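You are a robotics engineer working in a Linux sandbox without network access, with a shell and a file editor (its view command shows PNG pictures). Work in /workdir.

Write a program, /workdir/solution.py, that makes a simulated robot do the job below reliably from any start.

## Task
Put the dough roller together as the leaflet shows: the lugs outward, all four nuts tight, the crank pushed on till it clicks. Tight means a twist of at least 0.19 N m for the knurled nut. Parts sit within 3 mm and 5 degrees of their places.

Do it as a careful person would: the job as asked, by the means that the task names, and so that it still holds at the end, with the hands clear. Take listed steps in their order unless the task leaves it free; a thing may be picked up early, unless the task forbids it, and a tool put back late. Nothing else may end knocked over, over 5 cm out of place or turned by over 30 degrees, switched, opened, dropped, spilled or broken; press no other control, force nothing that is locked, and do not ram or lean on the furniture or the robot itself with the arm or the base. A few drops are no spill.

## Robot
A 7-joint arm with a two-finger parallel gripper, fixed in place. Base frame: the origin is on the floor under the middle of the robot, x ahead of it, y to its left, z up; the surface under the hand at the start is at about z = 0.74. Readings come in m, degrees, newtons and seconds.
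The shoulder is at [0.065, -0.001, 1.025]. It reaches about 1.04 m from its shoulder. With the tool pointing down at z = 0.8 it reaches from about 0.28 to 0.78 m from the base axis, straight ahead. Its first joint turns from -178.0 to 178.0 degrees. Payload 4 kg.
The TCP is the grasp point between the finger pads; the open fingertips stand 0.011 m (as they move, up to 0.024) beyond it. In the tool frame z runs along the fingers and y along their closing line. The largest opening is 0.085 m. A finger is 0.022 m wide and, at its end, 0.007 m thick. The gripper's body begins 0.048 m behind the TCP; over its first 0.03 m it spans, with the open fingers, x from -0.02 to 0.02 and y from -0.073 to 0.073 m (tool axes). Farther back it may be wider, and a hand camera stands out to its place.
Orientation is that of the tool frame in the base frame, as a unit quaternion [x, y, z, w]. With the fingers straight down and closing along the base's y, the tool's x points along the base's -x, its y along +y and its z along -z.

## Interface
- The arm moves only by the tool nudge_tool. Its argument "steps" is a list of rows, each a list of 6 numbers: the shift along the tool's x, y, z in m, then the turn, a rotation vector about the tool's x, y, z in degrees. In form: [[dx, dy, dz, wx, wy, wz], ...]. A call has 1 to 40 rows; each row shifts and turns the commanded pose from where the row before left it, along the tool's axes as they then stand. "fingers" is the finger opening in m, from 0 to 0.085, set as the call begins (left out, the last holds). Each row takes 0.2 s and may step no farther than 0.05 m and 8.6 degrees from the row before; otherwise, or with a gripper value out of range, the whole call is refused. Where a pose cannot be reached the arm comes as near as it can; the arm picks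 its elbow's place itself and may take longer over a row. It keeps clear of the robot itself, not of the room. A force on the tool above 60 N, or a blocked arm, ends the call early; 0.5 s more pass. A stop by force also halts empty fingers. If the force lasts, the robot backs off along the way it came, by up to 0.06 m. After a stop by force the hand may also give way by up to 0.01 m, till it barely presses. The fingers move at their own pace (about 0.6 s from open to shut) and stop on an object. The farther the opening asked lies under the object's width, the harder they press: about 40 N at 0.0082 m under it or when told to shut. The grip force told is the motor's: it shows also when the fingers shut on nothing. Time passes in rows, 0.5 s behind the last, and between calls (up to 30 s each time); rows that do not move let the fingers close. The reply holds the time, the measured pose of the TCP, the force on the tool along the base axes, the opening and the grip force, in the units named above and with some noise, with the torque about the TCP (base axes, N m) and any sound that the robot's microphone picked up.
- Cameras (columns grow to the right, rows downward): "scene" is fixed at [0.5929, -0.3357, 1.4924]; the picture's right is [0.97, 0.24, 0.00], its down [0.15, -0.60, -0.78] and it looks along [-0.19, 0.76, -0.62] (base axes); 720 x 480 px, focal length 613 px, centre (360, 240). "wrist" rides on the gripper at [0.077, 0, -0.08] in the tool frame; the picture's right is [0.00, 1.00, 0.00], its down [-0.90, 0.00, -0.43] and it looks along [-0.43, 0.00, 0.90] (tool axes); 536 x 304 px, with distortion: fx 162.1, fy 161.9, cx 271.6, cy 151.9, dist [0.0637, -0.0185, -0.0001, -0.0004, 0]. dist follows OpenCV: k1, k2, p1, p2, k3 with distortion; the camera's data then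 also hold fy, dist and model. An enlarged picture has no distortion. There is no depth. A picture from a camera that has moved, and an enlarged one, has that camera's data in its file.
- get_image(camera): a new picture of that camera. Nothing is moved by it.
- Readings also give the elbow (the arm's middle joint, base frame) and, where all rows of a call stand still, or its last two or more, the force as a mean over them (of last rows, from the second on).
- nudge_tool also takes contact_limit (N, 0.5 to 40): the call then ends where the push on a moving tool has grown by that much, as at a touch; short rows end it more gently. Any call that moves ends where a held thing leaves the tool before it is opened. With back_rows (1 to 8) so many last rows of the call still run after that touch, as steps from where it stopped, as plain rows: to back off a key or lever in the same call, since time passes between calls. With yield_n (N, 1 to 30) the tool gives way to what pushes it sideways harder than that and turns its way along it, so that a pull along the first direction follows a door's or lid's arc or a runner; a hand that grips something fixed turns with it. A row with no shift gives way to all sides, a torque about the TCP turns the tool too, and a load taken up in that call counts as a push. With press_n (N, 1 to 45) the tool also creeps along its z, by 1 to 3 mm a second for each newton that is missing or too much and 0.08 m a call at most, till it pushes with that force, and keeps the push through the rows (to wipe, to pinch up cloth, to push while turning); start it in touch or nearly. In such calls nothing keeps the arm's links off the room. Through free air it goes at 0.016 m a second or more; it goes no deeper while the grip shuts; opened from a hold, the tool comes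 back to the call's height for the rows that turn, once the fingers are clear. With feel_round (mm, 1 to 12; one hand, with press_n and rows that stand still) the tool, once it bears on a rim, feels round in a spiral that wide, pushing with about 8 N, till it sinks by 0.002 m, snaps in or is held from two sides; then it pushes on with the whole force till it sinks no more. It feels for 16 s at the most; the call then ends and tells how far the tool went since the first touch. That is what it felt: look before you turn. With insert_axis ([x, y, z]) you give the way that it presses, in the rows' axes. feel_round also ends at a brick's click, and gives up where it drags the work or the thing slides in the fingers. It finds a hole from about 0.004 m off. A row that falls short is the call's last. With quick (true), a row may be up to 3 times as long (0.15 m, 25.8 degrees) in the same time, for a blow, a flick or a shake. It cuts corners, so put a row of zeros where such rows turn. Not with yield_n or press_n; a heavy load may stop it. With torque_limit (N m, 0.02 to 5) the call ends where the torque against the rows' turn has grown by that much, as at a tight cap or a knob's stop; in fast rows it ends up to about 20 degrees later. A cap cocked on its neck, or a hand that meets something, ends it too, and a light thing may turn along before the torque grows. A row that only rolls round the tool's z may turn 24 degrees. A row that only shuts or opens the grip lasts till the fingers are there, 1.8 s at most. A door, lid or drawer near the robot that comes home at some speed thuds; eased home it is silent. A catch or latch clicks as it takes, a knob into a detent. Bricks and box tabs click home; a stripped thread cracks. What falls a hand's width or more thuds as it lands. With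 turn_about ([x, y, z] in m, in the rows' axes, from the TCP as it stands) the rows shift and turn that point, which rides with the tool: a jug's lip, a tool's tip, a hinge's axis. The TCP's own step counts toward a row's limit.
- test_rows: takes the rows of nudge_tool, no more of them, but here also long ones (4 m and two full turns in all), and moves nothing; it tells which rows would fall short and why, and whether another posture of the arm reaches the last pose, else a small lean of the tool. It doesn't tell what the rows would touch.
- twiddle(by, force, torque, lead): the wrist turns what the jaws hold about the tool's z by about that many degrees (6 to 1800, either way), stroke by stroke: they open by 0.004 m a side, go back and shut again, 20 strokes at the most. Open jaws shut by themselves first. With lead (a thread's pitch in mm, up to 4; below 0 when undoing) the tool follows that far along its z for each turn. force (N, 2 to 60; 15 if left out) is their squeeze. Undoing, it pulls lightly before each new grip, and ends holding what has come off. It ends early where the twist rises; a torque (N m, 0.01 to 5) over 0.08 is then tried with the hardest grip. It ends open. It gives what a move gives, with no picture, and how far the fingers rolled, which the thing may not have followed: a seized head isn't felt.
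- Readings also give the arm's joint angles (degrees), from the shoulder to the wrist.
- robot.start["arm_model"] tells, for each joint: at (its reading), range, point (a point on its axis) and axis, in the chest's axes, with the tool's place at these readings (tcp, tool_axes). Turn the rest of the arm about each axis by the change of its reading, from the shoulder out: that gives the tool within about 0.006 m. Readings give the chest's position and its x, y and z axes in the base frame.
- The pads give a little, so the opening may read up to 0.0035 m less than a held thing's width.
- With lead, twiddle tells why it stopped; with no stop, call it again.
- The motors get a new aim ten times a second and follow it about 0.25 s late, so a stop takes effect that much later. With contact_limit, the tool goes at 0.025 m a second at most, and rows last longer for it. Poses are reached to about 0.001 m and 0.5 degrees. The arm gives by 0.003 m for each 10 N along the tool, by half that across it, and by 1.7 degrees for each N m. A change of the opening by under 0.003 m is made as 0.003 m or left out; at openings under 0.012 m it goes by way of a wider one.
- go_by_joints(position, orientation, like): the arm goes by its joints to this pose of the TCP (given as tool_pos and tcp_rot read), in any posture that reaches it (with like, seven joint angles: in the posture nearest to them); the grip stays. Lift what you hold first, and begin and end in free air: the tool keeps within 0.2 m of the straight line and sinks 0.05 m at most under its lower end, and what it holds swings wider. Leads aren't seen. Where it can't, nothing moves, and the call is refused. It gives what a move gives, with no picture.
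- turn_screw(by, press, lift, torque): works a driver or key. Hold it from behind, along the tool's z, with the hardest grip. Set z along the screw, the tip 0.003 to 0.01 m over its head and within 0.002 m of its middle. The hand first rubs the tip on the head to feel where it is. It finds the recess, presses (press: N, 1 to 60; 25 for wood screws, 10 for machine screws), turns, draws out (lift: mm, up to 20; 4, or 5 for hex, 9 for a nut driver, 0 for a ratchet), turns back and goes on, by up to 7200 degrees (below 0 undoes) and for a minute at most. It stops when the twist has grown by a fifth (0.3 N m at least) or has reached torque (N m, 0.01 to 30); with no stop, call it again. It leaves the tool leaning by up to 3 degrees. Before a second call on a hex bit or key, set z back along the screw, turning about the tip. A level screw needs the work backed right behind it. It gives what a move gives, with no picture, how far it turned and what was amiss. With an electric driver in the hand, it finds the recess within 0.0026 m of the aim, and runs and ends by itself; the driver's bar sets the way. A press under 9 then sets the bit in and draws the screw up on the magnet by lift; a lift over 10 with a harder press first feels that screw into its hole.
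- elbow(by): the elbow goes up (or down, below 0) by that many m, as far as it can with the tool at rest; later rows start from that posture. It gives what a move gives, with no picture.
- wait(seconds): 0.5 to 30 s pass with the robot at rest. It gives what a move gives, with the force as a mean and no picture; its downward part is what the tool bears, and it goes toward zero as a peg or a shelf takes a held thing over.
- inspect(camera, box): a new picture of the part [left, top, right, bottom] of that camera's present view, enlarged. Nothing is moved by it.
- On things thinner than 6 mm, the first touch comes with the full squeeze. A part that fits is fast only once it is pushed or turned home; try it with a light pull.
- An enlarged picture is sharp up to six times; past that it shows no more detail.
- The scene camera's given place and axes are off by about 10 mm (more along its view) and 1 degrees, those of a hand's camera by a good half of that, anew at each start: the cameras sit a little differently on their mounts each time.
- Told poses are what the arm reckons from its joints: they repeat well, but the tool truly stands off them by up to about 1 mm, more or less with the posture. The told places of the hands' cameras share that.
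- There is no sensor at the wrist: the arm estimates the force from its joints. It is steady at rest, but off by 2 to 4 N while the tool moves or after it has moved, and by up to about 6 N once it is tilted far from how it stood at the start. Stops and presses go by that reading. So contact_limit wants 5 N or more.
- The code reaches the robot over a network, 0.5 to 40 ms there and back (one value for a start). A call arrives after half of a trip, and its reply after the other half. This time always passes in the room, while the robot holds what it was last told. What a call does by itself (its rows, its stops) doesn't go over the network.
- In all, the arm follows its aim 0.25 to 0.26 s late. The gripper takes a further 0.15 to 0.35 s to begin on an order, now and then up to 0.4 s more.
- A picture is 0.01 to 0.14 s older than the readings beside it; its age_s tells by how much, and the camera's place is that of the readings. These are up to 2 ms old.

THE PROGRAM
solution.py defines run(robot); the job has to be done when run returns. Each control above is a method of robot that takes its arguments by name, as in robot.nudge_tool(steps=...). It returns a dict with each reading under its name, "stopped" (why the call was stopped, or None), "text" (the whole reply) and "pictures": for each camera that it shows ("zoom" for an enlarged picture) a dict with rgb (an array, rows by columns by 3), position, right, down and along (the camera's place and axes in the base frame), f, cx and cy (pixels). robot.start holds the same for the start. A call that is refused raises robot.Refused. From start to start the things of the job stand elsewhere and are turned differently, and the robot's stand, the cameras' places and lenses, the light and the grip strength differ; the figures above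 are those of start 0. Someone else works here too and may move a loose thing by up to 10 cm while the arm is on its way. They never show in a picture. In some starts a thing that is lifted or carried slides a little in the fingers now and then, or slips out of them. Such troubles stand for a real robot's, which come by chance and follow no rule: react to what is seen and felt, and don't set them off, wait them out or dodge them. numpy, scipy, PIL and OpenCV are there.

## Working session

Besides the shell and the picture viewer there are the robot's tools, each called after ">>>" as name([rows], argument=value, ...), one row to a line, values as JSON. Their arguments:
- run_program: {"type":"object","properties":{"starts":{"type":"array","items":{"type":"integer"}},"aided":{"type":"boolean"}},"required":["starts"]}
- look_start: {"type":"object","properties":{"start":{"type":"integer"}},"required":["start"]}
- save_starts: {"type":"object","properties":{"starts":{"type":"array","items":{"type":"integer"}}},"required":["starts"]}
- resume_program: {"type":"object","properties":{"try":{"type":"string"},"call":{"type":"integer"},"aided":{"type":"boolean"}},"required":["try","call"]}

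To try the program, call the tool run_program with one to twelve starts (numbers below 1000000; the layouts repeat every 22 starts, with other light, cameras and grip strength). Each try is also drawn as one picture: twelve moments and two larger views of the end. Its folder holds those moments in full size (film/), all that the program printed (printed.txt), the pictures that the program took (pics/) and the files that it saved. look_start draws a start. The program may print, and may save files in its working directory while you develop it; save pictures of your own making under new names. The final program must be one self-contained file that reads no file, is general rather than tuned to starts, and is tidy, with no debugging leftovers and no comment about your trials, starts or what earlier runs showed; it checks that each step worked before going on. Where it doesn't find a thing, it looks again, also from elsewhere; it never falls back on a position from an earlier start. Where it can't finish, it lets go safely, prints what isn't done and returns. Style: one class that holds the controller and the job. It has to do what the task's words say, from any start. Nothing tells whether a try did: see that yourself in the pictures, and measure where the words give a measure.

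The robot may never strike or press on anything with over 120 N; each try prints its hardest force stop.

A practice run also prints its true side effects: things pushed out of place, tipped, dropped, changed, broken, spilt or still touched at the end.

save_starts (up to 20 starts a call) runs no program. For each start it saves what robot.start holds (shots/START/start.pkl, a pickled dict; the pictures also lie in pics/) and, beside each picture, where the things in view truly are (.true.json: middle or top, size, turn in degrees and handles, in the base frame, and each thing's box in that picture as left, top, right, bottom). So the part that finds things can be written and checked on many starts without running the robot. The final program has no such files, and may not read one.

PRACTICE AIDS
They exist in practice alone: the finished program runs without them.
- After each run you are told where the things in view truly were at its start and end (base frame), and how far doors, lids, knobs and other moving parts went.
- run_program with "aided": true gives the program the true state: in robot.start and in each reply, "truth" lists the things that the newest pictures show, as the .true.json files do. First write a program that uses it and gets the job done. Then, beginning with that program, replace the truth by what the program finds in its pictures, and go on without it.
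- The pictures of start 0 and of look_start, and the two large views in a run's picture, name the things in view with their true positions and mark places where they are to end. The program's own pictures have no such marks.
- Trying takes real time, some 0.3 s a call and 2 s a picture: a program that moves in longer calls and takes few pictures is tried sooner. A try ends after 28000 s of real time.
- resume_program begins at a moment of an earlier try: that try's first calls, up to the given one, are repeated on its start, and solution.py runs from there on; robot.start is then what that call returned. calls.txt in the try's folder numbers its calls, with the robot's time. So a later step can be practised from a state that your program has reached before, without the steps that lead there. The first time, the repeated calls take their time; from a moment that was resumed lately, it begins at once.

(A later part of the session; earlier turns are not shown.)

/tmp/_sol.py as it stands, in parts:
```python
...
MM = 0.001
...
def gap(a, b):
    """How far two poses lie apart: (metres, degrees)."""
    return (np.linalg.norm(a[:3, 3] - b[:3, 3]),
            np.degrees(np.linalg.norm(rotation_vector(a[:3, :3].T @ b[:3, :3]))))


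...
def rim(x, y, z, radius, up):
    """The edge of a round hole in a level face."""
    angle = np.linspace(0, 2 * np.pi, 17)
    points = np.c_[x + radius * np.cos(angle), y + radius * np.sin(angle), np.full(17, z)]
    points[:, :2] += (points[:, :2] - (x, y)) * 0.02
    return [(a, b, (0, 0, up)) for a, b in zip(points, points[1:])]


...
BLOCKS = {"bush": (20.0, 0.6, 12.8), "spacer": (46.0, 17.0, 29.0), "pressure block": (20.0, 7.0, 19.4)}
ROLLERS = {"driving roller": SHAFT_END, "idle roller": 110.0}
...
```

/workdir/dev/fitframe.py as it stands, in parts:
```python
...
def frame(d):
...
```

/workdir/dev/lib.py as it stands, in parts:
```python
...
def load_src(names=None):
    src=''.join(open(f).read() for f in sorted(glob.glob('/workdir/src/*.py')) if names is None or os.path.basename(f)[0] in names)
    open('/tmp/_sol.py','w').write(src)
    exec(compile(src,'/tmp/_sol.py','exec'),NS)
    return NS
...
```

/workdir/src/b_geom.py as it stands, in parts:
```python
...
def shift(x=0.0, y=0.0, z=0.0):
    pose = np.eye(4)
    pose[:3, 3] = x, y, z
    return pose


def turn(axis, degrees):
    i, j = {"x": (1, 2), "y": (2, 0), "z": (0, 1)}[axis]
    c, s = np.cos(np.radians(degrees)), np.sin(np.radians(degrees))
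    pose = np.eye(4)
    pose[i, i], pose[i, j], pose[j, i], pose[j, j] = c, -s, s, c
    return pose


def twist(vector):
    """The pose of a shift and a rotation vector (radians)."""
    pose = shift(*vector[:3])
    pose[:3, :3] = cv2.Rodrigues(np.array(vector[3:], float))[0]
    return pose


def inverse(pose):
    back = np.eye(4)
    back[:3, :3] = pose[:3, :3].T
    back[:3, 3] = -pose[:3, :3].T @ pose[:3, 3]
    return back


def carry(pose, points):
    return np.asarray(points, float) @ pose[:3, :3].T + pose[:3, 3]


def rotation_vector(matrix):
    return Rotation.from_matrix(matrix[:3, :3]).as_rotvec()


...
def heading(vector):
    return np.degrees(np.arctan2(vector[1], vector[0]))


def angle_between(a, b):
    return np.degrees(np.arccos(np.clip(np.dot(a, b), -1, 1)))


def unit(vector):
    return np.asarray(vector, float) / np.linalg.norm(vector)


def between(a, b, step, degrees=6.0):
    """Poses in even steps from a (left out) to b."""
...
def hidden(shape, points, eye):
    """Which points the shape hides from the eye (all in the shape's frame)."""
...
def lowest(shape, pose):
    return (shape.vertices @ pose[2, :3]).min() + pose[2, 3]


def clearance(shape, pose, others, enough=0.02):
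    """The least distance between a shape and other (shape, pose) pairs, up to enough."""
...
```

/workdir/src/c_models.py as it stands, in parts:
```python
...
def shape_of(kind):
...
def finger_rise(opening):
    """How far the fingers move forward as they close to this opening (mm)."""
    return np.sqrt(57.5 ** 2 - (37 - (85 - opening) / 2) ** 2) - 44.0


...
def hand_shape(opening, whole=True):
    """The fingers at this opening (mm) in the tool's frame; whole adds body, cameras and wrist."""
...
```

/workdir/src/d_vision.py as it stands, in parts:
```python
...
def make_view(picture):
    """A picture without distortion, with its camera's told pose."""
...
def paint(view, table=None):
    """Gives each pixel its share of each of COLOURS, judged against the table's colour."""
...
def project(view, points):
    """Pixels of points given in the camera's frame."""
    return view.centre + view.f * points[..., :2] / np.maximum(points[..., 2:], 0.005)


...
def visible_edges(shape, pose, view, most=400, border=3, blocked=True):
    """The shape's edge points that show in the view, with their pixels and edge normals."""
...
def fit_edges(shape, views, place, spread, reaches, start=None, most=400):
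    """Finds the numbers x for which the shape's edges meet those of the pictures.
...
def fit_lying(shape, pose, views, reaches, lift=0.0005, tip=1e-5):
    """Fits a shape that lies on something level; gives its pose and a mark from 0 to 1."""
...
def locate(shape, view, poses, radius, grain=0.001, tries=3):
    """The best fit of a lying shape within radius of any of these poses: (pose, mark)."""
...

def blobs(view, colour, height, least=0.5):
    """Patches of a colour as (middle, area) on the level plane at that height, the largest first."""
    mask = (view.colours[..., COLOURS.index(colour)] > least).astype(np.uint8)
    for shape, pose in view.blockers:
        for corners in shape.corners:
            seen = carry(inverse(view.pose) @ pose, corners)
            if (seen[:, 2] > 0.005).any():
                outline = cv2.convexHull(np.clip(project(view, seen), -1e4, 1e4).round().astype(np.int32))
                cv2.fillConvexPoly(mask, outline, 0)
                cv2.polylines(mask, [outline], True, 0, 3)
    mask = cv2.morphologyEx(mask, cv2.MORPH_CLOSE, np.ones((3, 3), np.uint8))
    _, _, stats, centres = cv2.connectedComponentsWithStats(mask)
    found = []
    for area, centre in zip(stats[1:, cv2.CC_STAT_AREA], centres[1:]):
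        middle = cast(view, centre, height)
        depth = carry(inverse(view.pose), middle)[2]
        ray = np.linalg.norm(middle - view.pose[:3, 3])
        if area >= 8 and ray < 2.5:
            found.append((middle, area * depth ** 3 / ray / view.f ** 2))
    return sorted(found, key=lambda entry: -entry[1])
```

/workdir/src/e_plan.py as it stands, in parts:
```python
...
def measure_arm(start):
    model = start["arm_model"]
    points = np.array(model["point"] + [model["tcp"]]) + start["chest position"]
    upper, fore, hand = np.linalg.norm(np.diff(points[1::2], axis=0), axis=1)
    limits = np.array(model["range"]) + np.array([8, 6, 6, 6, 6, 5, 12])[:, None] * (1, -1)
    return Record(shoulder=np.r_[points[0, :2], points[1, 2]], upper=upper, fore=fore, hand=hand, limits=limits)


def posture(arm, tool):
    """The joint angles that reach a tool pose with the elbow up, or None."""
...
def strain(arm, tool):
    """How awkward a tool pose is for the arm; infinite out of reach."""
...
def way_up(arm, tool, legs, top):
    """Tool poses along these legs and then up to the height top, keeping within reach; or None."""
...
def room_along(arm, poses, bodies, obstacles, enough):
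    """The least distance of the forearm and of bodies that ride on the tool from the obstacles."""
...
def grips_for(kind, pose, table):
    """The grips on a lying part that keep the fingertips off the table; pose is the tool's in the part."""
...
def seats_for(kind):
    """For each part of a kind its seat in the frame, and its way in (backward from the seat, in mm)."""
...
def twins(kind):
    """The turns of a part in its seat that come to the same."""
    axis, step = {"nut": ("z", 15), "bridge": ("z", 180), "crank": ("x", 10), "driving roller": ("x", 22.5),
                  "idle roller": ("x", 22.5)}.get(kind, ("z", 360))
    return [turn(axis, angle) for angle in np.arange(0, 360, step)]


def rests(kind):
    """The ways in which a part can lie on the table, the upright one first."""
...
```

```bash
cd /workdir && cat > src/f_job.py <<'E'


# ---------------------------------------------------------------- the job

STEPS = ("bush", "driving roller", "spacer", "idle roller", "pressure block", "bridge", "nut", "crank")
PATCHES = (("pale", 2.5e-3, 2.5e-2, tuple(ROLLERS)), ("pale", 2e-4, 4e-3, ("spacer",)),
           ("green", 2.5e-4, 4e-3, ("bridge", "crank")), ("brass", 2e-4, 3e-3, ("bush",)),
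           ("red", 2e-4, 3e-3, ("pressure block",)), ("black", 1.3e-4, 1.6e-3, ("nut",)))
STATIONS = ((-0.3, -0.03), (0.28, -0.03), (0.12, 0.22), (0.0, -0.17), (-0.14, 0.17), (0.36, 0.2), (-0.42, -0.16),
            (0.36, -0.17))
CRUISE, AMPLE, SURE = 0.33, 6 * MM, 0.5


def thing(kind, pose):
    return Record(kind=kind, shape=shape_of(kind), pose=pose)


class DoughRollerJob:
    """Controller and job. A step that goes wrong raises RuntimeError; the part is then tried anew."""

    def __init__(self, robot):
        self.robot = robot
        self.arm = measure_arm(robot.start)
        self.read(robot.start)
        self.lens = robot.start["pictures"]["wrist"]
        self.camera = inverse(self.tool) @ make_view(self.lens).told
        self.mount = np.eye(4)
        self.table, self.table_colour = 0.74, None
        self.frame = self.held = None
        self.fixed, self.loose, self.ground, self.way = [], [], [], []
        self.tumbled = set()

    # ------------------------------------------------------------ moving

    def read(self, reply):
        self.reply = reply
        self.tool = shift(*reply["tool_pos"])
        self.tool[:3, :3] = Rotation.from_quat(reply["tcp_rot"]).as_matrix()
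        if self.held_is_lost():
            self.tumbled.add(self.held.kind)
            kind, self.held = self.held.kind, None
            raise RuntimeError(f"the {kind} has left the fingers")
        return reply["stopped"]

    def held_is_lost(self):
        return getattr(self, "held", None) is not None and self.reply["opening"] / MM < self.held.width - 6

    def follow(self, poses, step=0.03, **options):
        """Moves the tool through these poses; tells why it stopped early, if it did."""
        path = [self.tool]
        for pose in poses:
            path += between(path[-1], pose, step)
        moves = [inverse(a) @ b for a, b in zip(path, path[1:])]
        rows = [[*map(float, move[:3, 3]), *map(float, np.degrees(rotation_vector(move)))] for move in moves]
        for first in range(0, len(rows), 40):
            stop = self.read(self.robot.nudge_tool(steps=rows[first:first + 40], **options))
            if stop:
                return stop
        return None

    def move(self, poses, step=0.03, **options):
        """Moves through free air, and checks that the tool got there."""
        stop = self.follow(poses, step, **options)
        distance, angle = gap(self.tool, poses[-1])
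        if stop or distance > 0.01 or angle > 4:
            raise RuntimeError(f"the hand did not get where it was to go ({stop})")

    def set_fingers(self, opening):
        self.read(self.robot.nudge_tool(steps=[[0.0] * 6], fingers=float(min(opening, 85) * MM)))

    def leave(self):
        """Goes up the rest of the way that the hand is on."""
        way, self.way = self.way, []
        if len(way) > 1:
            ahead = 1 + int(np.argmin([min(gap(pose, self.tool)[0] for pose in between(a, b, 0.003))
                                       for a, b in zip(way, way[1:])]))
            self.way = way
            if ahead == 1 and gap(self.tool, way[1])[0] > 0.004:
                self.move([way[1]], 0.01)
            if len(way) > 2:
                self.move(way[max(ahead, 2):])
            self.way = []

    def fly(self, way):
        """Goes to the top of a way."""
        self.leave()
        if gap(self.tool, way[-1])[0] > 0.02 or gap(self.tool, way[-1])[1] > 8:
            stop = self.read(self.robot.go_by_joints(
                position=way[-1][:3, 3].tolist(), orientation=Rotation.from_matrix(way[-1][:3, :3]).as_quat().tolist(),
                like=posture(self.arm, way[-1]).tolist()))
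            if stop:
                raise RuntimeError(f"the arm was stopped on its way ({stop})")

    def descend(self, way, until=1):
        """Goes down a way, to its last stretch."""
        self.way = way
        if len(way) > until:
            self.move(way[until:][::-1])

    def settle(self, pose, back):
        """Comes to a pose again and again from a little way back, till the joints' friction is made up for."""
        for _ in range(4):
            miss = self.tool[:3, 3] - pose[:3, 3]
            if np.linalg.norm(np.cross(miss, back)) < 0.2 * MM and gap(self.tool, pose)[1] < 0.3:
                break
            self.move([shift(*back * 0.006) @ pose, pose], 0.002)

    # ------------------------------------------------------------ planning

    def obstacles(self, but=None):
        return [(item.shape, item.pose) for item in self.fixed + self.loose if item is not but]

    def plan_way(self, tool, choices, opening, but=None, load=None, beside=None):
        """The roomiest way up from a tool pose that begins with one of these choices of legs.

        load rides on the tool and must be clear after the first leg; beside stays where it is.
        """
        hand, obstacles = hand_shape(round(opening)), self.obstacles(but)
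        best = None
        for legs in choices:
            poses = way_up(self.arm, tool, legs, self.table + CRUISE)
            if poses is None or lowest(hand, tool) < self.table + MM:
                continue
            if beside and room_along(self.arm, poses[:3], [(hand, np.eye(4))], [beside], MM) < 0.4 * MM:
                continue
            room = room_along(self.arm, poses, [(hand, np.eye(4))], obstacles, AMPLE)
            if room < MM or (best and room <= best.room):
                continue
            if load and room_along(self.arm, poses[1:], [load], obstacles, 2 * MM) < MM:
                continue
            best = Record(poses=poses, room=room, cost=6 * (AMPLE - room) / MM)
            if room >= AMPLE:
                break
        return best

    def plan_call(self, part, grip, place, slack, entry=None):
        """The ways of the empty and of the loaded hand to a part that lies, or is to lie, at place."""
        tool = place @ grip.pose
        back = -tool[:3, 2]
        if clearance(hand_shape(round(grip.width + 2)), tool, [(part.shape, place)], MM) < 0.3 * MM:
            return None
        lifts = [[0.04 * UP], [0.012 * UP, 0.12 * back]] if entry is None else [[entry]]
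        loaded = self.plan_way(tool, lifts, grip.width, part, load=(part.shape, inverse(grip.pose)))
        empty = loaded and self.plan_way(tool, [[0.055 * back], [0.055 * UP], [0.055 * back, 0.08 * back]],
                                         grip.width + slack, part, beside=(part.shape, place))
        return empty and Record(place=place, tool=tool, loaded=loaded.poses, empty=empty.poses,
                                cost=max(loaded.cost, empty.cost) + strain(self.arm, tool))

    def plan_put(self, part, grip, goal, bound=np.inf):
        """The best way to bring a part in this grip to one of the goal's places."""
        best = None
        costs = [strain(self.arm, place @ grip.pose) + extra for place, extra in goal.places]
        for k in np.argsort(costs)[:12]:
            if costs[k] >= bound:
                break
            call = self.plan_call(part, grip, goal.places[k][0], 6, goal.entry)
            if call and call.cost + goal.places[k][1] < bound:
                best = call
                bound = best.cost = call.cost + goal.places[k][1]
        return best

    def plan_carry(self, part, goal, bound=np.inf):
        """The best grip for taking a lying part to the goal."""
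        best = None
        grips = [grip for grip in grips_for(part.kind, part.pose, self.table) if grip.fits or not goal.seat]
        near = [grip.cost + 4 * grip.skew * goal.seat + strain(self.arm, part.pose @ grip.pose) for grip in grips]
        far = [min(strain(self.arm, place @ grip.pose) + extra for place, extra in goal.places)
               if cost < np.inf else np.inf for grip, cost in zip(grips, near)]
        for k in np.argsort(np.add(near, far)):
            if near[k] + far[k] >= bound:
                break
            pick = self.plan_call(part, grips[k], part.pose, 12)
            if pick:
                cost = near[k] + pick.cost - strain(self.arm, pick.tool)
                put = self.plan_put(part, grips[k], goal, bound - cost)
                if put:
                    best = Record(part=part, grip=grips[k], pick=pick, goal=goal, cost=cost + put.cost)
                    bound = best.cost - 3
        return best

    def free_spots(self, part):
        """Roomy places on the table, among those where things have been seen standing."""
        hull = ConvexHull(np.array(self.ground)).equations
        grid = np.array([(x, y, 0) for x in np.arange(-0.5, 0.5, 0.025) for y in np.arange(-0.3, 0.3, 0.025)])
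        spots = carry(self.frame.pose, grid)
        spots = spots[(spots[:, :2] @ hull[:, :2].T + hull[:, 2]).max(1) < 0.01 - 0.5 * part.shape.radius]
        room = np.min([np.linalg.norm(spots[:, None, :2] - carry(pose, shape.probes[::3])[None, :, :2], axis=2).min(1)
                       - (0.04 if shape.high[2] > 0.1 else 0) for shape, pose in self.obstacles(part)], axis=0)
        room -= part.shape.radius
        costs = 60 * abs(np.linalg.norm(spots[:, :2] - self.arm.shoulder[:2], axis=1) - 0.5) + 400 * np.maximum(0, 0.05 - room)
        chosen = []
        for k in np.argsort(costs):
            if room[k] > 0 and all(np.linalg.norm(spots[k] - other) > 0.07 for other, _ in chosen):
                chosen.append((spots[k], costs[k]))
        return chosen[:5]

    def regrip_goals(self, part, seat):
        """Where to set a part down for a new grip: upright, so that it can go on to its seat; or turned halfway."""
        upright, *others = rests(part.kind)
        stands = [(shift(*spot) @ turn("z", yaw), cost) for spot, cost in self.free_spots(part)
                  for yaw in range(0, 360, 20)]
        lying = shift(z=self.table) @ upright
        options = [grip for grip in grips_for(part.kind, lying, self.table) if grip.fits]
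        hopes = [grip.cost + 4 * grip.skew + min(strain(self.arm, place @ grip.pose) for place, _ in seat.places)
                 for grip in options]
        finals = []
        for k in np.argsort(hopes):
            if hopes[k] >= min([cost + 8 for _, cost in finals], default=np.inf) or len(finals) > 30:
                break
            put = self.plan_put(part, options[k], seat)
            if put:
                finals.append((options[k], options[k].cost + 4 * options[k].skew + put.cost))
        places, obstacles = [], self.obstacles(part)
        for stand, cost in stands:
            for total, k in sorted((strain(self.arm, stand @ upright @ grip.pose) + final, k)
                                   for k, (grip, final) in enumerate(finals))[:4]:
                grip = finals[k][0]
                if total < np.inf and clearance(hand_shape(round(grip.width + 12)), stand @ upright @ grip.pose,
                                                obstacles) > AMPLE:
                    places.append((stand @ upright, cost + total))
                    break
        halfway = [(stand @ rest, cost + 200) for stand, cost in stands for rest in others
                   if part.pose[2, 2] + 0.3 < rest[2, 2] < 0.5]
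        return [Record(places=found, entry=0.025 * UP, seat=False) for found in (places, halfway) if found]

    def choose(self, kind, seat):
        """The best part of a kind and its grip: straight to the seat if that goes well, else to a new grip."""
        parts = [part for part in self.loose if part.kind == kind]
        best = None
        for part in parts:
            best = self.plan_carry(part, seat, best.cost if best else np.inf) or best
        if best is None or best.cost > 70:
            for part in parts:
                for goal in self.regrip_goals(part, seat):
                    plan = self.plan_carry(part, goal, best.cost - 10 if best else np.inf)
                    if plan:
                        best = plan
                        break
        return best

    # ------------------------------------------------------------ looking

    def picture(self, points=None):
        """A picture of the hand camera; given points, the part that shows them, enlarged."""
        if points is None:
            picture = self.robot.get_image(camera="wrist")["pictures"]["wrist"]
        else:
            seen = carry(inverse(self.tool @ self.camera @ self.mount), points)
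            rays = np.clip(seen[:, :2] / np.maximum(seen[:, 2:], 0.02), -1.7, 1.7)
            square = (rays ** 2).sum(1, keepdims=True)
            k1, k2 = self.lens["dist"][:2]
            size = np.array(self.lens["rgb"].shape[1::-1], float)
            pixels = np.clip(rays * (1 + k1 * square + k2 * square ** 2) * self.lens["f"]
                             + (self.lens["cx"], self.lens["cy"]), 0, size)
            half = size / 2 * np.clip((np.ptp(pixels, axis=0) / size).max(), 1 / 5.9, 0.98)
            middle = np.clip((pixels.min(0) + pixels.max(0)) / 2, half, size - half)
            picture = self.robot.inspect(camera="wrist", box=np.r_[middle - half, middle + half].tolist())["pictures"]["zoom"]
        view = paint(make_view(picture), self.table_colour)
        view.pose, view.tool = view.told @ self.mount, view.told @ inverse(self.camera)
        view.hand = (hand_shape(round(self.held.width if self.held else self.reply["opening"] / MM), False), view.tool)
        view.blockers = [view.hand] + self.obstacles()
        if points is None:
            self.table_colour = view.table
        return view

    def around(self, point, radius):
        return point + radius * np.vstack([np.eye(3), -np.eye(3)])

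    def go_and_face(self, point, distance, slopes=(0, 15, 30, 45), bearing=180, spin=0):
        """Points the camera at a point. Bearing (where the camera stands) and spin (where the picture's
        top is) count from the direction away from the robot. Tells whether there was a way."""
        outward = heading(point - self.arm.shoulder)
        for slope in slopes:
            along = -(turn("z", outward + bearing) @ turn("y", slope))[:3, 2]
            right = unit(np.cross(along, turn("z", outward + spin)[:3, 0]))
            camera = shift(*point - distance * along)
            camera[:3, :3] = np.column_stack([right, np.cross(along, right), along])
            tool = camera @ inverse(self.camera)
            way = strain(self.arm, tool) < 30 and self.plan_way(tool, [[]], 85)
            if way and tool[2, 3] > self.table + 0.24:
                self.fly(way.poses)
                self.descend(way.poses, 0)
                return True
        return False

    def spot_frame(self, view):
        """The frame's rough pose in a picture, or None."""
        best = (None, 0.3)
        for middle, area in blobs(view, "green", self.table + 0.06)[:3]:
            if area > 3e-3:
                poses = [shift(*middle[:2], self.table) @ turn("z", yaw) for yaw in range(0, 360, 5)]
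                best = max(best, locate(shape_of("frame"), view, poses, 0.13, 0.004), key=lambda fit: fit[1])
        return best[0]

    def find_frame(self):
        """Finds the frame and the leaflet: in the scene picture, else by looking round with the hand camera."""
        view = paint(make_view(self.robot.get_image(camera="scene")["pictures"]["scene"]))
        rough = self.spot_frame(view)
        for azimuth in (0, 45, -45, 90, -90):
            if rough is None and self.go_and_face(carry(turn("z", azimuth), (0.55, 0, self.table)), 0.48):
                view = self.picture()
                rough = self.spot_frame(view)
        if rough is None:
            raise RuntimeError("the frame was not found")
        view.blockers.append((shape_of("frame"), rough))
        poses = [rough @ shift(x, 0.21) @ turn("z", yaw) for x in (-0.3, 0, 0.3) for yaw in range(-24, 25, 3)]
        leaflet, mark = locate(shape_of("leaflet"), view, poses, 0.16, 0.005)
        self.calibrate(rough)
        if mark > 0.2:
            self.fixed.append(thing("leaflet", self.frame.pose @ inverse(rough) @ leaflet))

    def calibrate(self, rough):
        """Measures the frame's pose, and how the hand camera sits on its mount, from several sides."""
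        shape = shape_of("frame")
        self.go_and_face(carry(rough, shape.middle), 0.36)
        pose = self.spot_frame(self.picture())
        if pose is None:
            raise RuntimeError("the hand camera did not find the frame")
        self.frame = thing("frame", pose)
        self.fixed.append(self.frame)
        views = []
        for distance, slopes, bearing, spin in ((0.36, (0, 15), 180, 0), (0.38, (40, 30), 130, -40),
                                                (0.3, (15, 25), 200, -100), (0.38, (40, 30), 230, 40),
                                                (0.3, (15, 25), 160, 100), (0.28, (5, 15), 180, 0)):
            if self.go_and_face(carry(pose, shape.middle), distance, slopes, bearing, spin):
                views.append(self.picture(carry(pose, shape.middle + (shape.vertices - shape.middle) * 1.15)))
                views[-1].blockers = [views[-1].hand]

        def place(x, view):
            return pose @ twist(x[:6]), view.told @ twist(x[6:])

        spread = [0.01, 0.01, 0.002, 0.001, 0.001, 0.05] + [0.006] * 3 + [0.012] * 3
        x, share, _ = fit_edges(shape, views, place, spread, np.array([14, 10, 7, 5, 3, 2, 1, 1]) * MM)
        if share < 0.45:
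            raise RuntimeError("the frame could not be measured")
        self.frame.pose, self.mount = pose @ twist(x[:6]), twist(x[6:])
        self.table = self.frame.pose[2, 3]
        self.ground = list(carry(self.frame.pose, shape.vertices)[:, :2])

    def identify(self, kinds, middle, radius):
        """Looks closely for a part of one of these kinds near a point."""
        size = max(shape_of(kind).radius for kind in kinds)
        view = self.picture(self.around(middle, radius + size))
        found = []
        for kind in kinds:
            shape, lying = shape_of(kind), rests(kind)
            if kind in ROLLERS:
                lying = [shift(z=CRADLE_AXIS * MM)] + lying
            for k, rest in enumerate(lying):
                if k and kind not in self.tumbled:
                    break
                yaws = [0] if kind == "nut" and abs(rest[2, 2]) > 0.9 else np.arange(0, 360, 4 if size > 0.1 else 9)
                poses = [shift(*middle[:2], self.table) @ turn("z", yaw) @ rest for yaw in yaws]
                pose, mark = locate(shape, view, poses, radius, 0.0015 if size > 0.1 else 0.0008)
                if mark > SURE:
                    found.append((evidence(shape, pose, view, mark), thing(kind, pose)))
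        return max(found, key=lambda entry: entry[0])[1] if found else None

    def note_cradle(self, roller):
        """Finds the cradle under a roller."""
        shape = shape_of("cradle")
        view = self.picture(self.around(roller.pose[:3, 3], 0.17))
        poses = [shift(z=-CRADLE_AXIS * MM) @ roller.pose @ shift(0, side * CRADLE_LANE * MM) for side in (-1, 1)]
        pose, _ = max((fit_lying(shape, pose, [view], np.array([3, 2, 1]) * MM) for pose in poses), key=lambda fit: fit[1])
        self.fixed = [item for item in self.fixed if item.kind != "cradle"] + [thing("cradle", pose)]

    def scan(self):
        """Brings the list of loose parts up to date with a wide picture; tells whether it changed."""
        view = self.picture()
        before = list(self.loose)
        self.loose = [part for part in before if not is_missing(part.shape, part.pose, view)]
        tried = []
        for colour, least, most, kinds in PATCHES:
            while True:
                view.blockers = [view.hand] + self.obstacles()
                spots = [middle for middle, area in blobs(view, colour, self.table + 0.015)
                         if least < area < most and np.linalg.norm(middle - self.frame.pose[:3, 3]) < 0.7
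                         and np.linalg.norm(middle - view.pose[:3, 3]) < 0.62
                         and not any(key == kinds and np.linalg.norm(middle - spot) < 0.02 for key, spot in tried)]
                if not spots:
                    break
                tried.append((kinds, spots[0]))
                part = self.identify(kinds, spots[0], 0.06 if kinds[0] in ROLLERS or "crank" in kinds else 0.025)
                if part:
                    self.add(part)
        return [id(part) for part in before] != [id(part) for part in self.loose]

    def add(self, part):
        middle = carry(part.pose, part.shape.middle)
        if any(item.kind == part.kind and gap(item.pose, part.pose)[0] < 0.003 for item in self.loose):
            return
        self.loose = [item for item in self.loose
                      if np.linalg.norm(carry(item.pose, item.shape.middle) - middle) > 0.025] + [part]
        self.ground.append(middle[:2])
        if part.kind in ROLLERS and part.pose[2, 3] > self.table + 0.03:
            self.note_cradle(part)

    def missing(self, kinds):
        """The kinds of which not all parts have been found."""
        known = [item.kind for item in self.fixed + self.loose]
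        return [kind for kind in kinds if known.count(kind) < len(seats_for(kind))]

    def search(self, done, spins=(0,)):
        """Looks over the table from one station after another, till done() holds."""
        for spin, station in product(spins, STATIONS):
            if done():
                return
            if self.go_and_face(carry(self.frame.pose, (*station, 0)), 0.42, spin=spin):
                self.scan()

    def sight_lying(self, part):
        """Measures a lying part from close by; tells whether it is still there."""
        middle = carry(part.pose, part.shape.middle)
        view = self.picture(carry(part.pose, part.shape.vertices) * 1.3 - 0.3 * middle)
        view.blockers = [view.hand] + self.obstacles(part)
        part.pose, mark = fit_lying(part.shape, part.pose, [view], np.array([4, 3, 2, 1, 0.6]) * MM)
        return mark > SURE

    def sight_held(self, also=np.zeros((0, 3))):
        """Measures how the held part sits in the fingers; gives the picture."""
        part = self.held
        corners = carry(self.tool @ inverse(part.grip.pose), part.shape.vertices)
        view = self.picture(np.vstack([corners * 1.25 - 0.25 * corners.mean(0), also]))
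        pivot = shift(z=(5 + finger_rise(part.width)) * MM)

        def place(x, view):
            return view.tool @ pivot @ twist(x) @ inverse(pivot) @ inverse(part.grip.pose), view.pose

        spread = [0.002, 0.0005, 0.002, 0.006, 0.05, 0.006]
        x, share, _ = fit_edges(part.shape, [view], place, spread, np.array([2, 1.5, 1, 0.5, 0.4]) * MM)
        part.grip.pose = inverse(place(x, view)[0]) @ view.tool
        view.blockers.append((part.shape, place(np.zeros(6), view)[0]))
        return view

    def sight_frame(self, view):
        """The frame's pose as this picture has it."""
        def place(x, view):
            return self.frame.pose @ twist(x), view.pose

        view.blockers = [entry for entry in view.blockers if entry[0] is not self.frame.shape]
        x, _, _ = fit_edges(self.frame.shape, [view], place, [0.0007] * 3 + [0.001] * 3, np.array([2, 1, 0.6, 0.4]) * MM)
        return place(x, view)[0]

    # ------------------------------------------------------------ handling

    def pick(self, plan):
        """Takes up a part as planned; tells whether it was still there to be taken."""
        part, grip, way = plan.part, plan.grip, plan.pick.empty
        self.fly(way)
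        if self.reply["opening"] < 0.08:
            self.set_fingers(85)
        if self.scan():
            return False
        self.set_fingers(grip.width + 12)
        self.descend(way)
        there = self.sight_lying(part)
        distance, angle = gap(part.pose, plan.pick.place)
        if not there:
            self.loose = [item for item in self.loose if item is not part]
        if not there or distance > 0.005 or angle > 5:
            return False
        change = part.pose @ inverse(plan.pick.place)
        tool = part.pose @ grip.pose
        self.move([change @ way[1]])
        self.move([tool], 0.005, contact_limit=8)
        self.loose = [item for item in self.loose if item is not part]
        self.set_fingers(0)
        if abs(self.reply["opening"] / MM - grip.width + 1.5) > 3.5:
            self.set_fingers(grip.width + 12)
            raise RuntimeError(f"the fingers did not close on the {part.kind} as they should")
        part.grip, part.width = Record(pose=inverse(part.pose) @ self.tool, width=grip.width), grip.width
        self.held = part
        self.way = [self.tool, change @ plan.pick.loaded[1]] + plan.pick.loaded[2:]
        self.leave()
        return True

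    def release(self, put):
        """Opens the fingers a little and draws them off the part."""
        part, self.held = self.held, None
        part.pose = self.tool @ inverse(part.grip.pose)
        self.set_fingers(part.width + 6)
        self.way = [self.tool, self.tool @ inverse(put.tool) @ put.empty[1]] + put.empty[2:]
        self.move([self.way[1]], 0.01)
        return part

    def set_down(self, goal):
        self.sight_held()
        put = self.plan_put(self.held, self.held.grip, goal)
        if put is None:
            raise RuntimeError(f"there is no way to set the {self.held.kind} down")
        self.fly(put.loaded)
        self.descend(put.loaded)
        self.follow([shift(z=-0.004) @ put.tool], 0.003, contact_limit=6)
        part = self.release(put)
        part.pose = put.place
        self.loose.append(part)
        if put.place[2, 2] < 0.9:
            self.tumbled.add(part.kind)

    def take(self, kind, seat):
        """Ends with a part of this kind in the hand, in a grip that suits the seat."""
        for _ in range(12):
            if not any(part.kind == kind for part in self.loose):
                self.leave()
                self.set_fingers(85)
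                self.scan()
                self.search(lambda: any(part.kind == kind for part in self.loose), (0, 70, -70))
            plan = self.choose(kind, seat)
            if plan is None:
                raise RuntimeError(f"no {kind} was found that can be taken")
            if self.pick(plan):
                if plan.goal.seat:
                    return
                self.set_down(plan.goal)
        raise RuntimeError(f"the {kind} could not be taken")

    def line_up(self, seat):
        """Brings the held part before the mouth of its seat; gives the plan, with the tool's pose by sight."""
        part = self.held
        self.sight_held()
        for _ in range(4):
            put = self.plan_put(part, part.grip, seat)
            if put is None:
                return None
            seat = Record(places=[(put.place, 0)], entry=seat.entry, seat=True)
            if gap(self.tool, put.loaded[1])[0] > 0.02:
                self.fly(put.loaded)
                self.descend(put.loaded)
            else:
                self.way = put.loaded
                self.move([put.loaded[1]], 0.004)
            mouth = carry(put.place, part.shape.middle) + seat.entry - 0.01 * unit(seat.entry)
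            view = self.sight_held(self.around(mouth, 0.035))
            tool = self.sight_frame(view) @ inverse(self.frame.pose) @ put.place @ part.grip.pose
            distance, angle = gap(tool, put.tool)
            if distance < 0.0025 and angle < 2:
                put.tool, put.loaded = tool, [tool, shift(*seat.entry) @ tool] + put.loaded[2:]
                self.way = put.loaded
                self.settle(put.loaded[1], unit(seat.entry))
                return put
        raise RuntimeError(f"the {part.kind} does not keep still in the fingers")

    def short_of(self, put, seat):
        return (self.tool[:3, 3] - put.tool[:3, 3]) @ unit(seat.entry)

    def slide_in(self, put, seat, rest=0.0):
        """Lowers the part along its way in, till no more than rest is left; feels for the mouth if it bears on the rim."""
        back = unit(seat.entry)
        self.follow([shift(*back * (rest - 0.003)) @ put.tool], 0.004, contact_limit=6)
        if self.short_of(put, seat) > rest + 0.0015:
            self.read(self.robot.nudge_tool(steps=[[0.0] * 6] * 3, press_n=8, feel_round=2,
                                            insert_axis=(-back @ self.tool[:3, :3]).tolist()))
            self.follow([shift(*back * (rest - 0.003 - self.short_of(put, seat))) @ self.tool], 0.004, contact_limit=6)
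        if self.short_of(put, seat) > rest + 0.0015:
            raise RuntimeError(f"the {self.held.kind} did not go in")

    def screw_down(self, put, seat):
        self.slide_in(put, seat, 0.014)
        part, self.held = self.held, None
        for _ in range(8):
            self.read(self.robot.twiddle(by=1440, force=15, torque=0.3, lead=1.0))
            if "rise" in self.reply["text"] or "tight" in self.reply["text"]:
                break
        self.held = part

    def press_on(self, put, seat):
        back = unit(seat.entry)
        self.slide_in(put, seat, 0.01)
        for _ in range(14):
            self.follow([shift(*-back * 0.001) @ self.tool], 0.001)
            if abs(np.dot(self.reply["wrist_force"], back)) > 48 or "click" in self.reply["text"]:
                break

    def fit(self, kind, pose, entry):
        """Puts one part into its seat."""
        place = self.frame.pose @ pose
        seat = Record(places=[(place @ twin, 0) for twin in twins(kind)],
                      entry=self.frame.pose[:3, :3] @ np.array(entry) * MM, seat=True)
        for _ in range(6):
            try:
                if self.held is None:
                    self.take(kind, seat)
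                put = self.line_up(seat)
                if put is None:
                    self.set_down(self.regrip_goals(self.held, seat)[0])
                    continue
                {"nut": self.screw_down, "crank": self.press_on}.get(kind, self.slide_in)(put, seat)
                part = self.release(put)
                part.pose = put.place
                self.fixed.append(part)
                return
            except (RuntimeError, self.robot.Refused) as trouble:
                print(f"{kind}: {trouble}")
                self.leave()
        raise RuntimeError(f"a {kind} could not be fitted")

    def run(self):
        self.find_frame()
        self.search(lambda: not self.missing(STEPS))
        for kind in STEPS:
            for pose, entry in seats_for(kind):
                self.fit(kind, pose, entry)
        self.leave()


def run(robot):
    DoughRollerJob(robot).run()
E
python3 - <<'E'
s=open('/workdir/src/d_vision.py').read()
s=s.replace('''def blobs(view,''','''def evidence(shape, pose, view, mark):
    """Weighs a fit's mark by the length of the edges that show, so that shapes can be compared."""
    edges = visible_edges(shape, pose, view, 10000)
    return (mark - 0.3) * np.maximum(shape.lengths[edges.index], 2 / edges.scale).sum()


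def is_missing(shape, pose, view):
    """Whether the picture has a clear sight of a part's place, and lacks the part's colour there."""
    middle = carry(pose, shape.corners[0].mean(0))
    points = middle + (carry(pose, shape.corners[0]) - middle) * 0.5
    seen = carry(inverse(view.pose), points)
    pixels = project(view, seen)
    if seen[:, 2].min() < 0.05 or np.linalg.norm(seen, axis=1).max() > 0.6 or (
            np.abs(pixels / view.size - 0.5) > 0.46).any():
        return False
    for other, place in view.blockers:
        if place is not pose and hidden(other, carry(inverse(place), points), carry(inverse(place), view.pose[:3, 3])).any():
            return False
    columns, rows = pixels.round().astype(int).T
    return view.colours[rows, columns, shape.colours[0]].mean() < 0.12


def blobs(view,''')
s=s.replace('''    for area, centre in zip(stats[1:, cv2.CC_STAT_AREA], centres[1:]):
''','''    for (left, top, width, height_px, area), centre in zip(stats[1:], centres[1:]):
        near = view.bare[max(0, top - 20):top + height_px + 20, max(0, left - 20):left + width + 20]
''')
s=s.replace("if area >= 8 and ray < 2.5:","if area >= 8 and ray < 2.5 and near.mean() > 0.1:")
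s=s.replace('''"""Patches of a colour as''','''"""Patches of a colour on the table, as''')
open('/workdir/src/d_vision.py','w').write(s)
E
cat > dev/t_plan.py <<'E'
"""offline planning over the saved layouts, from the truth"""
import sys,time,pickle; sys.path.insert(0,'/workdir/dev')
from lib import *
globals().update(load_src())
F=pickle.load(open('dev/frames.pkl','rb'))
KIND={'brass bush':'bush','spacer block':'spacer','pressure block':'pressure block','knurled nut':'nut','bearing bridge':'bridge','crank':'crank','driving roller':'driving roller','idle roller':'idle roller','roller cradle':'cradle'}
def true_pose(t):
    k=KIND[t['name']]; c=t['centre']; y=t['yaw']
    if k in BLOCKS: return shift(c[0],c[1],.74)@turn('z',y)@shift(-.009)
    if k in ('nut','bridge','cradle'): return shift(c[0],c[1],.74)@turn('z',y)
    if k in ROLLERS: return shift(c[0],c[1],.774)@turn('z',y+90)@shift(-.019*(k=='driving roller'))
    return shift(c[0],c[1],.752)@turn('z',y-90)@shift(*-shape_of('crank').middle)
def describe(job,tool):
    j=posture(job.arm,tool); z=job.frame.pose[:3,:3].T@-tool[:3,2]
    return f"lean {angle_between(tool[:3,2],-UP):.0f}->{heading(z):.0f} j4 {j[3]:.0f} j7 {j[6]:.0f}"
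class Fake: pass
for s in map(int,sys.argv[1:]):
    r=Fake(); r.start=pickle.load(open(f'shots/{s}/start.pkl','rb'))
    job=DoughRollerJob(r)
    P=F[s].copy(); P=shift(*P[:2,3],.74)@turn('z',45*round(heading(P[:3,0])/45))
    job.frame=thing('frame',P); job.fixed=[job.frame,thing('leaflet',P@shift(-.28,.2))]
    job.ground=list(carry(P,job.frame.shape.vertices)[:,:2])
    T={}
    for c in ('scene','wrist'):
        for t in json.load(open(f'shots/{s}/pics/000_{c}.true.json'))['things']: T[tuple(np.round(t['centre'],3))]=t
    for t in T.values():
        k=KIND[t['name']]
        if k=='cradle': continue
        job.loose.append(thing(k,true_pose(t))); job.ground.append(np.array(t['centre'][:2]))
        if k=='driving roller': job.fixed.append(thing('cradle',true_pose(t)@shift(0,.045,-.034)))
    print('== start',s)
    for kind in STEPS:
        for pose,entry in seats_for(kind):
            place=P@pose
            seat=Record(places=[(place@tw,0) for tw in twins(kind)],entry=P[:3,:3]@np.array(entry)*MM,seat=True)
            for it in range(4):
                if not any(p.kind==kind for p in job.loose): break
                t0=time.time(); plan=job.choose(kind,seat)
                if plan is None: print(f'  {kind}: NO PLAN {time.time()-t0:.1f}s',[(carry(inverse(P),p.pose[:3,3])[:2].round(3),np.hypot(*(p.pose[:2,3]-(.06,0))).round(2)) for p in job.loose if p.kind==kind]); break
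                put=job.plan_put(plan.part,plan.grip,plan.goal)
                print(f"  {kind:15s} {'seat ' if plan.goal.seat else 'STAGE'} w{plan.grip.width:.0f} cost {plan.cost:.0f} | pick r{np.hypot(*(plan.part.pose[:2,3]-(.06,0))):.2f} {describe(job,plan.pick.tool)} c{plan.pick.cost:.0f} | put {describe(job,put.tool)} c{put.cost:.0f} | {time.time()-t0:.1f}s",flush=True)
                plan.part.pose=put.place
                if plan.goal.seat:
                    job.loose=[p for p in job.loose if p is not plan.part]; break
            job.fixed.append(thing(kind,place))
E
grep -A0 -o '"name": "crank"[^}]*' shots/0/pics/000_scene.true.json shots/2/pics/000_scene.true.json; timeout 550 python3 dev/t_plan.py 0
```

```text
shots/0/pics/000_scene.true.json:"name": "crank", "centre": [0.693, 0.392, 0.752], "size": [0.09, 0.024, 0.087], "yaw": 45.0, "tilt": 90, "foot_top_z": [0.74, 0.764], "box": [487, 304, 563, 338]
--
shots/2/pics/000_scene.true.json:"name": "crank", "centre": [0.524, -0.148, 0.752], "size": [0.09, 0.024, 0.087], "yaw": 26.0, "tilt": 90, "foot_top_z": [0.74, 0.764], "box": [365, 301, 424, 335]
== start 0
  bush            seat  w15 cost 25 | pick r0.53 lean 10->53 j4 68 j7 -11 c2 | put lean 10->-180 j4 65 j7 60 c8 | 2.8s
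  bush            STAGE w44 cost 29 | pick r0.64 lean 0->50 j4 57 j7 -34 c1 | put lean 0->35 j4 90 j7 -37 c27 | 2.8s
  bush            seat  w15 cost 27 | pick r0.52 lean 10->125 j4 78 j7 42 c3 | put lean 10->0 j4 80 j7 -74 c8 | 1.5s
  driving roller  seat  w44 cost 31 | pick r0.65 lean 0->-180 j4 55 j7 51 c2 | put lean 45->-90 j4 128 j7 98 c30 | 34.4s
  spacer          seat  w15 cost 29 | pick r0.42 lean 10->-75 j4 126 j7 39 c5 | put lean 10->180 j4 63 j7 -120 c10 | 3.2s
  spacer          seat  w44 cost 21 | pick r0.72 lean 5->-123 j4 37 j7 -8 c1 | put lean 5->-90 j4 86 j7 2 c20 | 1.1s
  idle roller     seat  w44 cost 6 | pick r0.72 lean 6->-90 j4 36 j7 53 c2 | put lean 6->-90 j4 84 j7 79 c3 | 0.5s
  pressure block  seat  w15 cost 27 | pick r0.73 lean 5->-152 j4 38 j7 -60 c3 | put lean 5->180 j4 63 j7 -115 c10 | 3.1s
  pressure block  seat  w15 cost 44 | pick r0.73 lean 10->-150 j4 24 j7 -68 c10 | put lean 10->180 j4 77 j7 -97 c19 | 1.0s
  bridge: NO PLAN 3.9s [(array([-0.303, -0.191]), np.float64(0.53)), (array([-0.302,  0.125]), np.float64(0.78))]
  bridge          seat  w22 cost 26 | pick r0.53 lean 0->-172 j4 88 j7 50 c2 | put lean 0->90 j4 75 j7 1 c24 | 3.8s
  nut             seat  w26 cost 10 | pick r0.50 lean 0->118 j4 94 j7 0 c0 | put lean 0->105 j4 58 j7 -3 c10 | 63.7s
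  nut             seat  w26 cost 10 | pick r0.42 lean 0->113 j4 112 j7 2 c0 | put lean 0->105 j4 73 j7 -5 c10 | 55.0s
  nut             seat  w26 cost 10 | pick r0.53 lean 0->131 j4 89 j7 6 c0 | put lean 0->90 j4 81 j7 1 c10 | 32.6s
  nut             seat  w26 cost 10 | pick r0.42 lean 0->112 j4 112 j7 15 c0 | put lean 0->90 j4 66 j7 1 c10 | 17.9s
  crank           seat  w24 cost 26 | pick r0.70 lean 5->0 j4 30 j7 -76 c6 | put lean 5->0 j4 80 j7 -79 c20 | 3.6s
```

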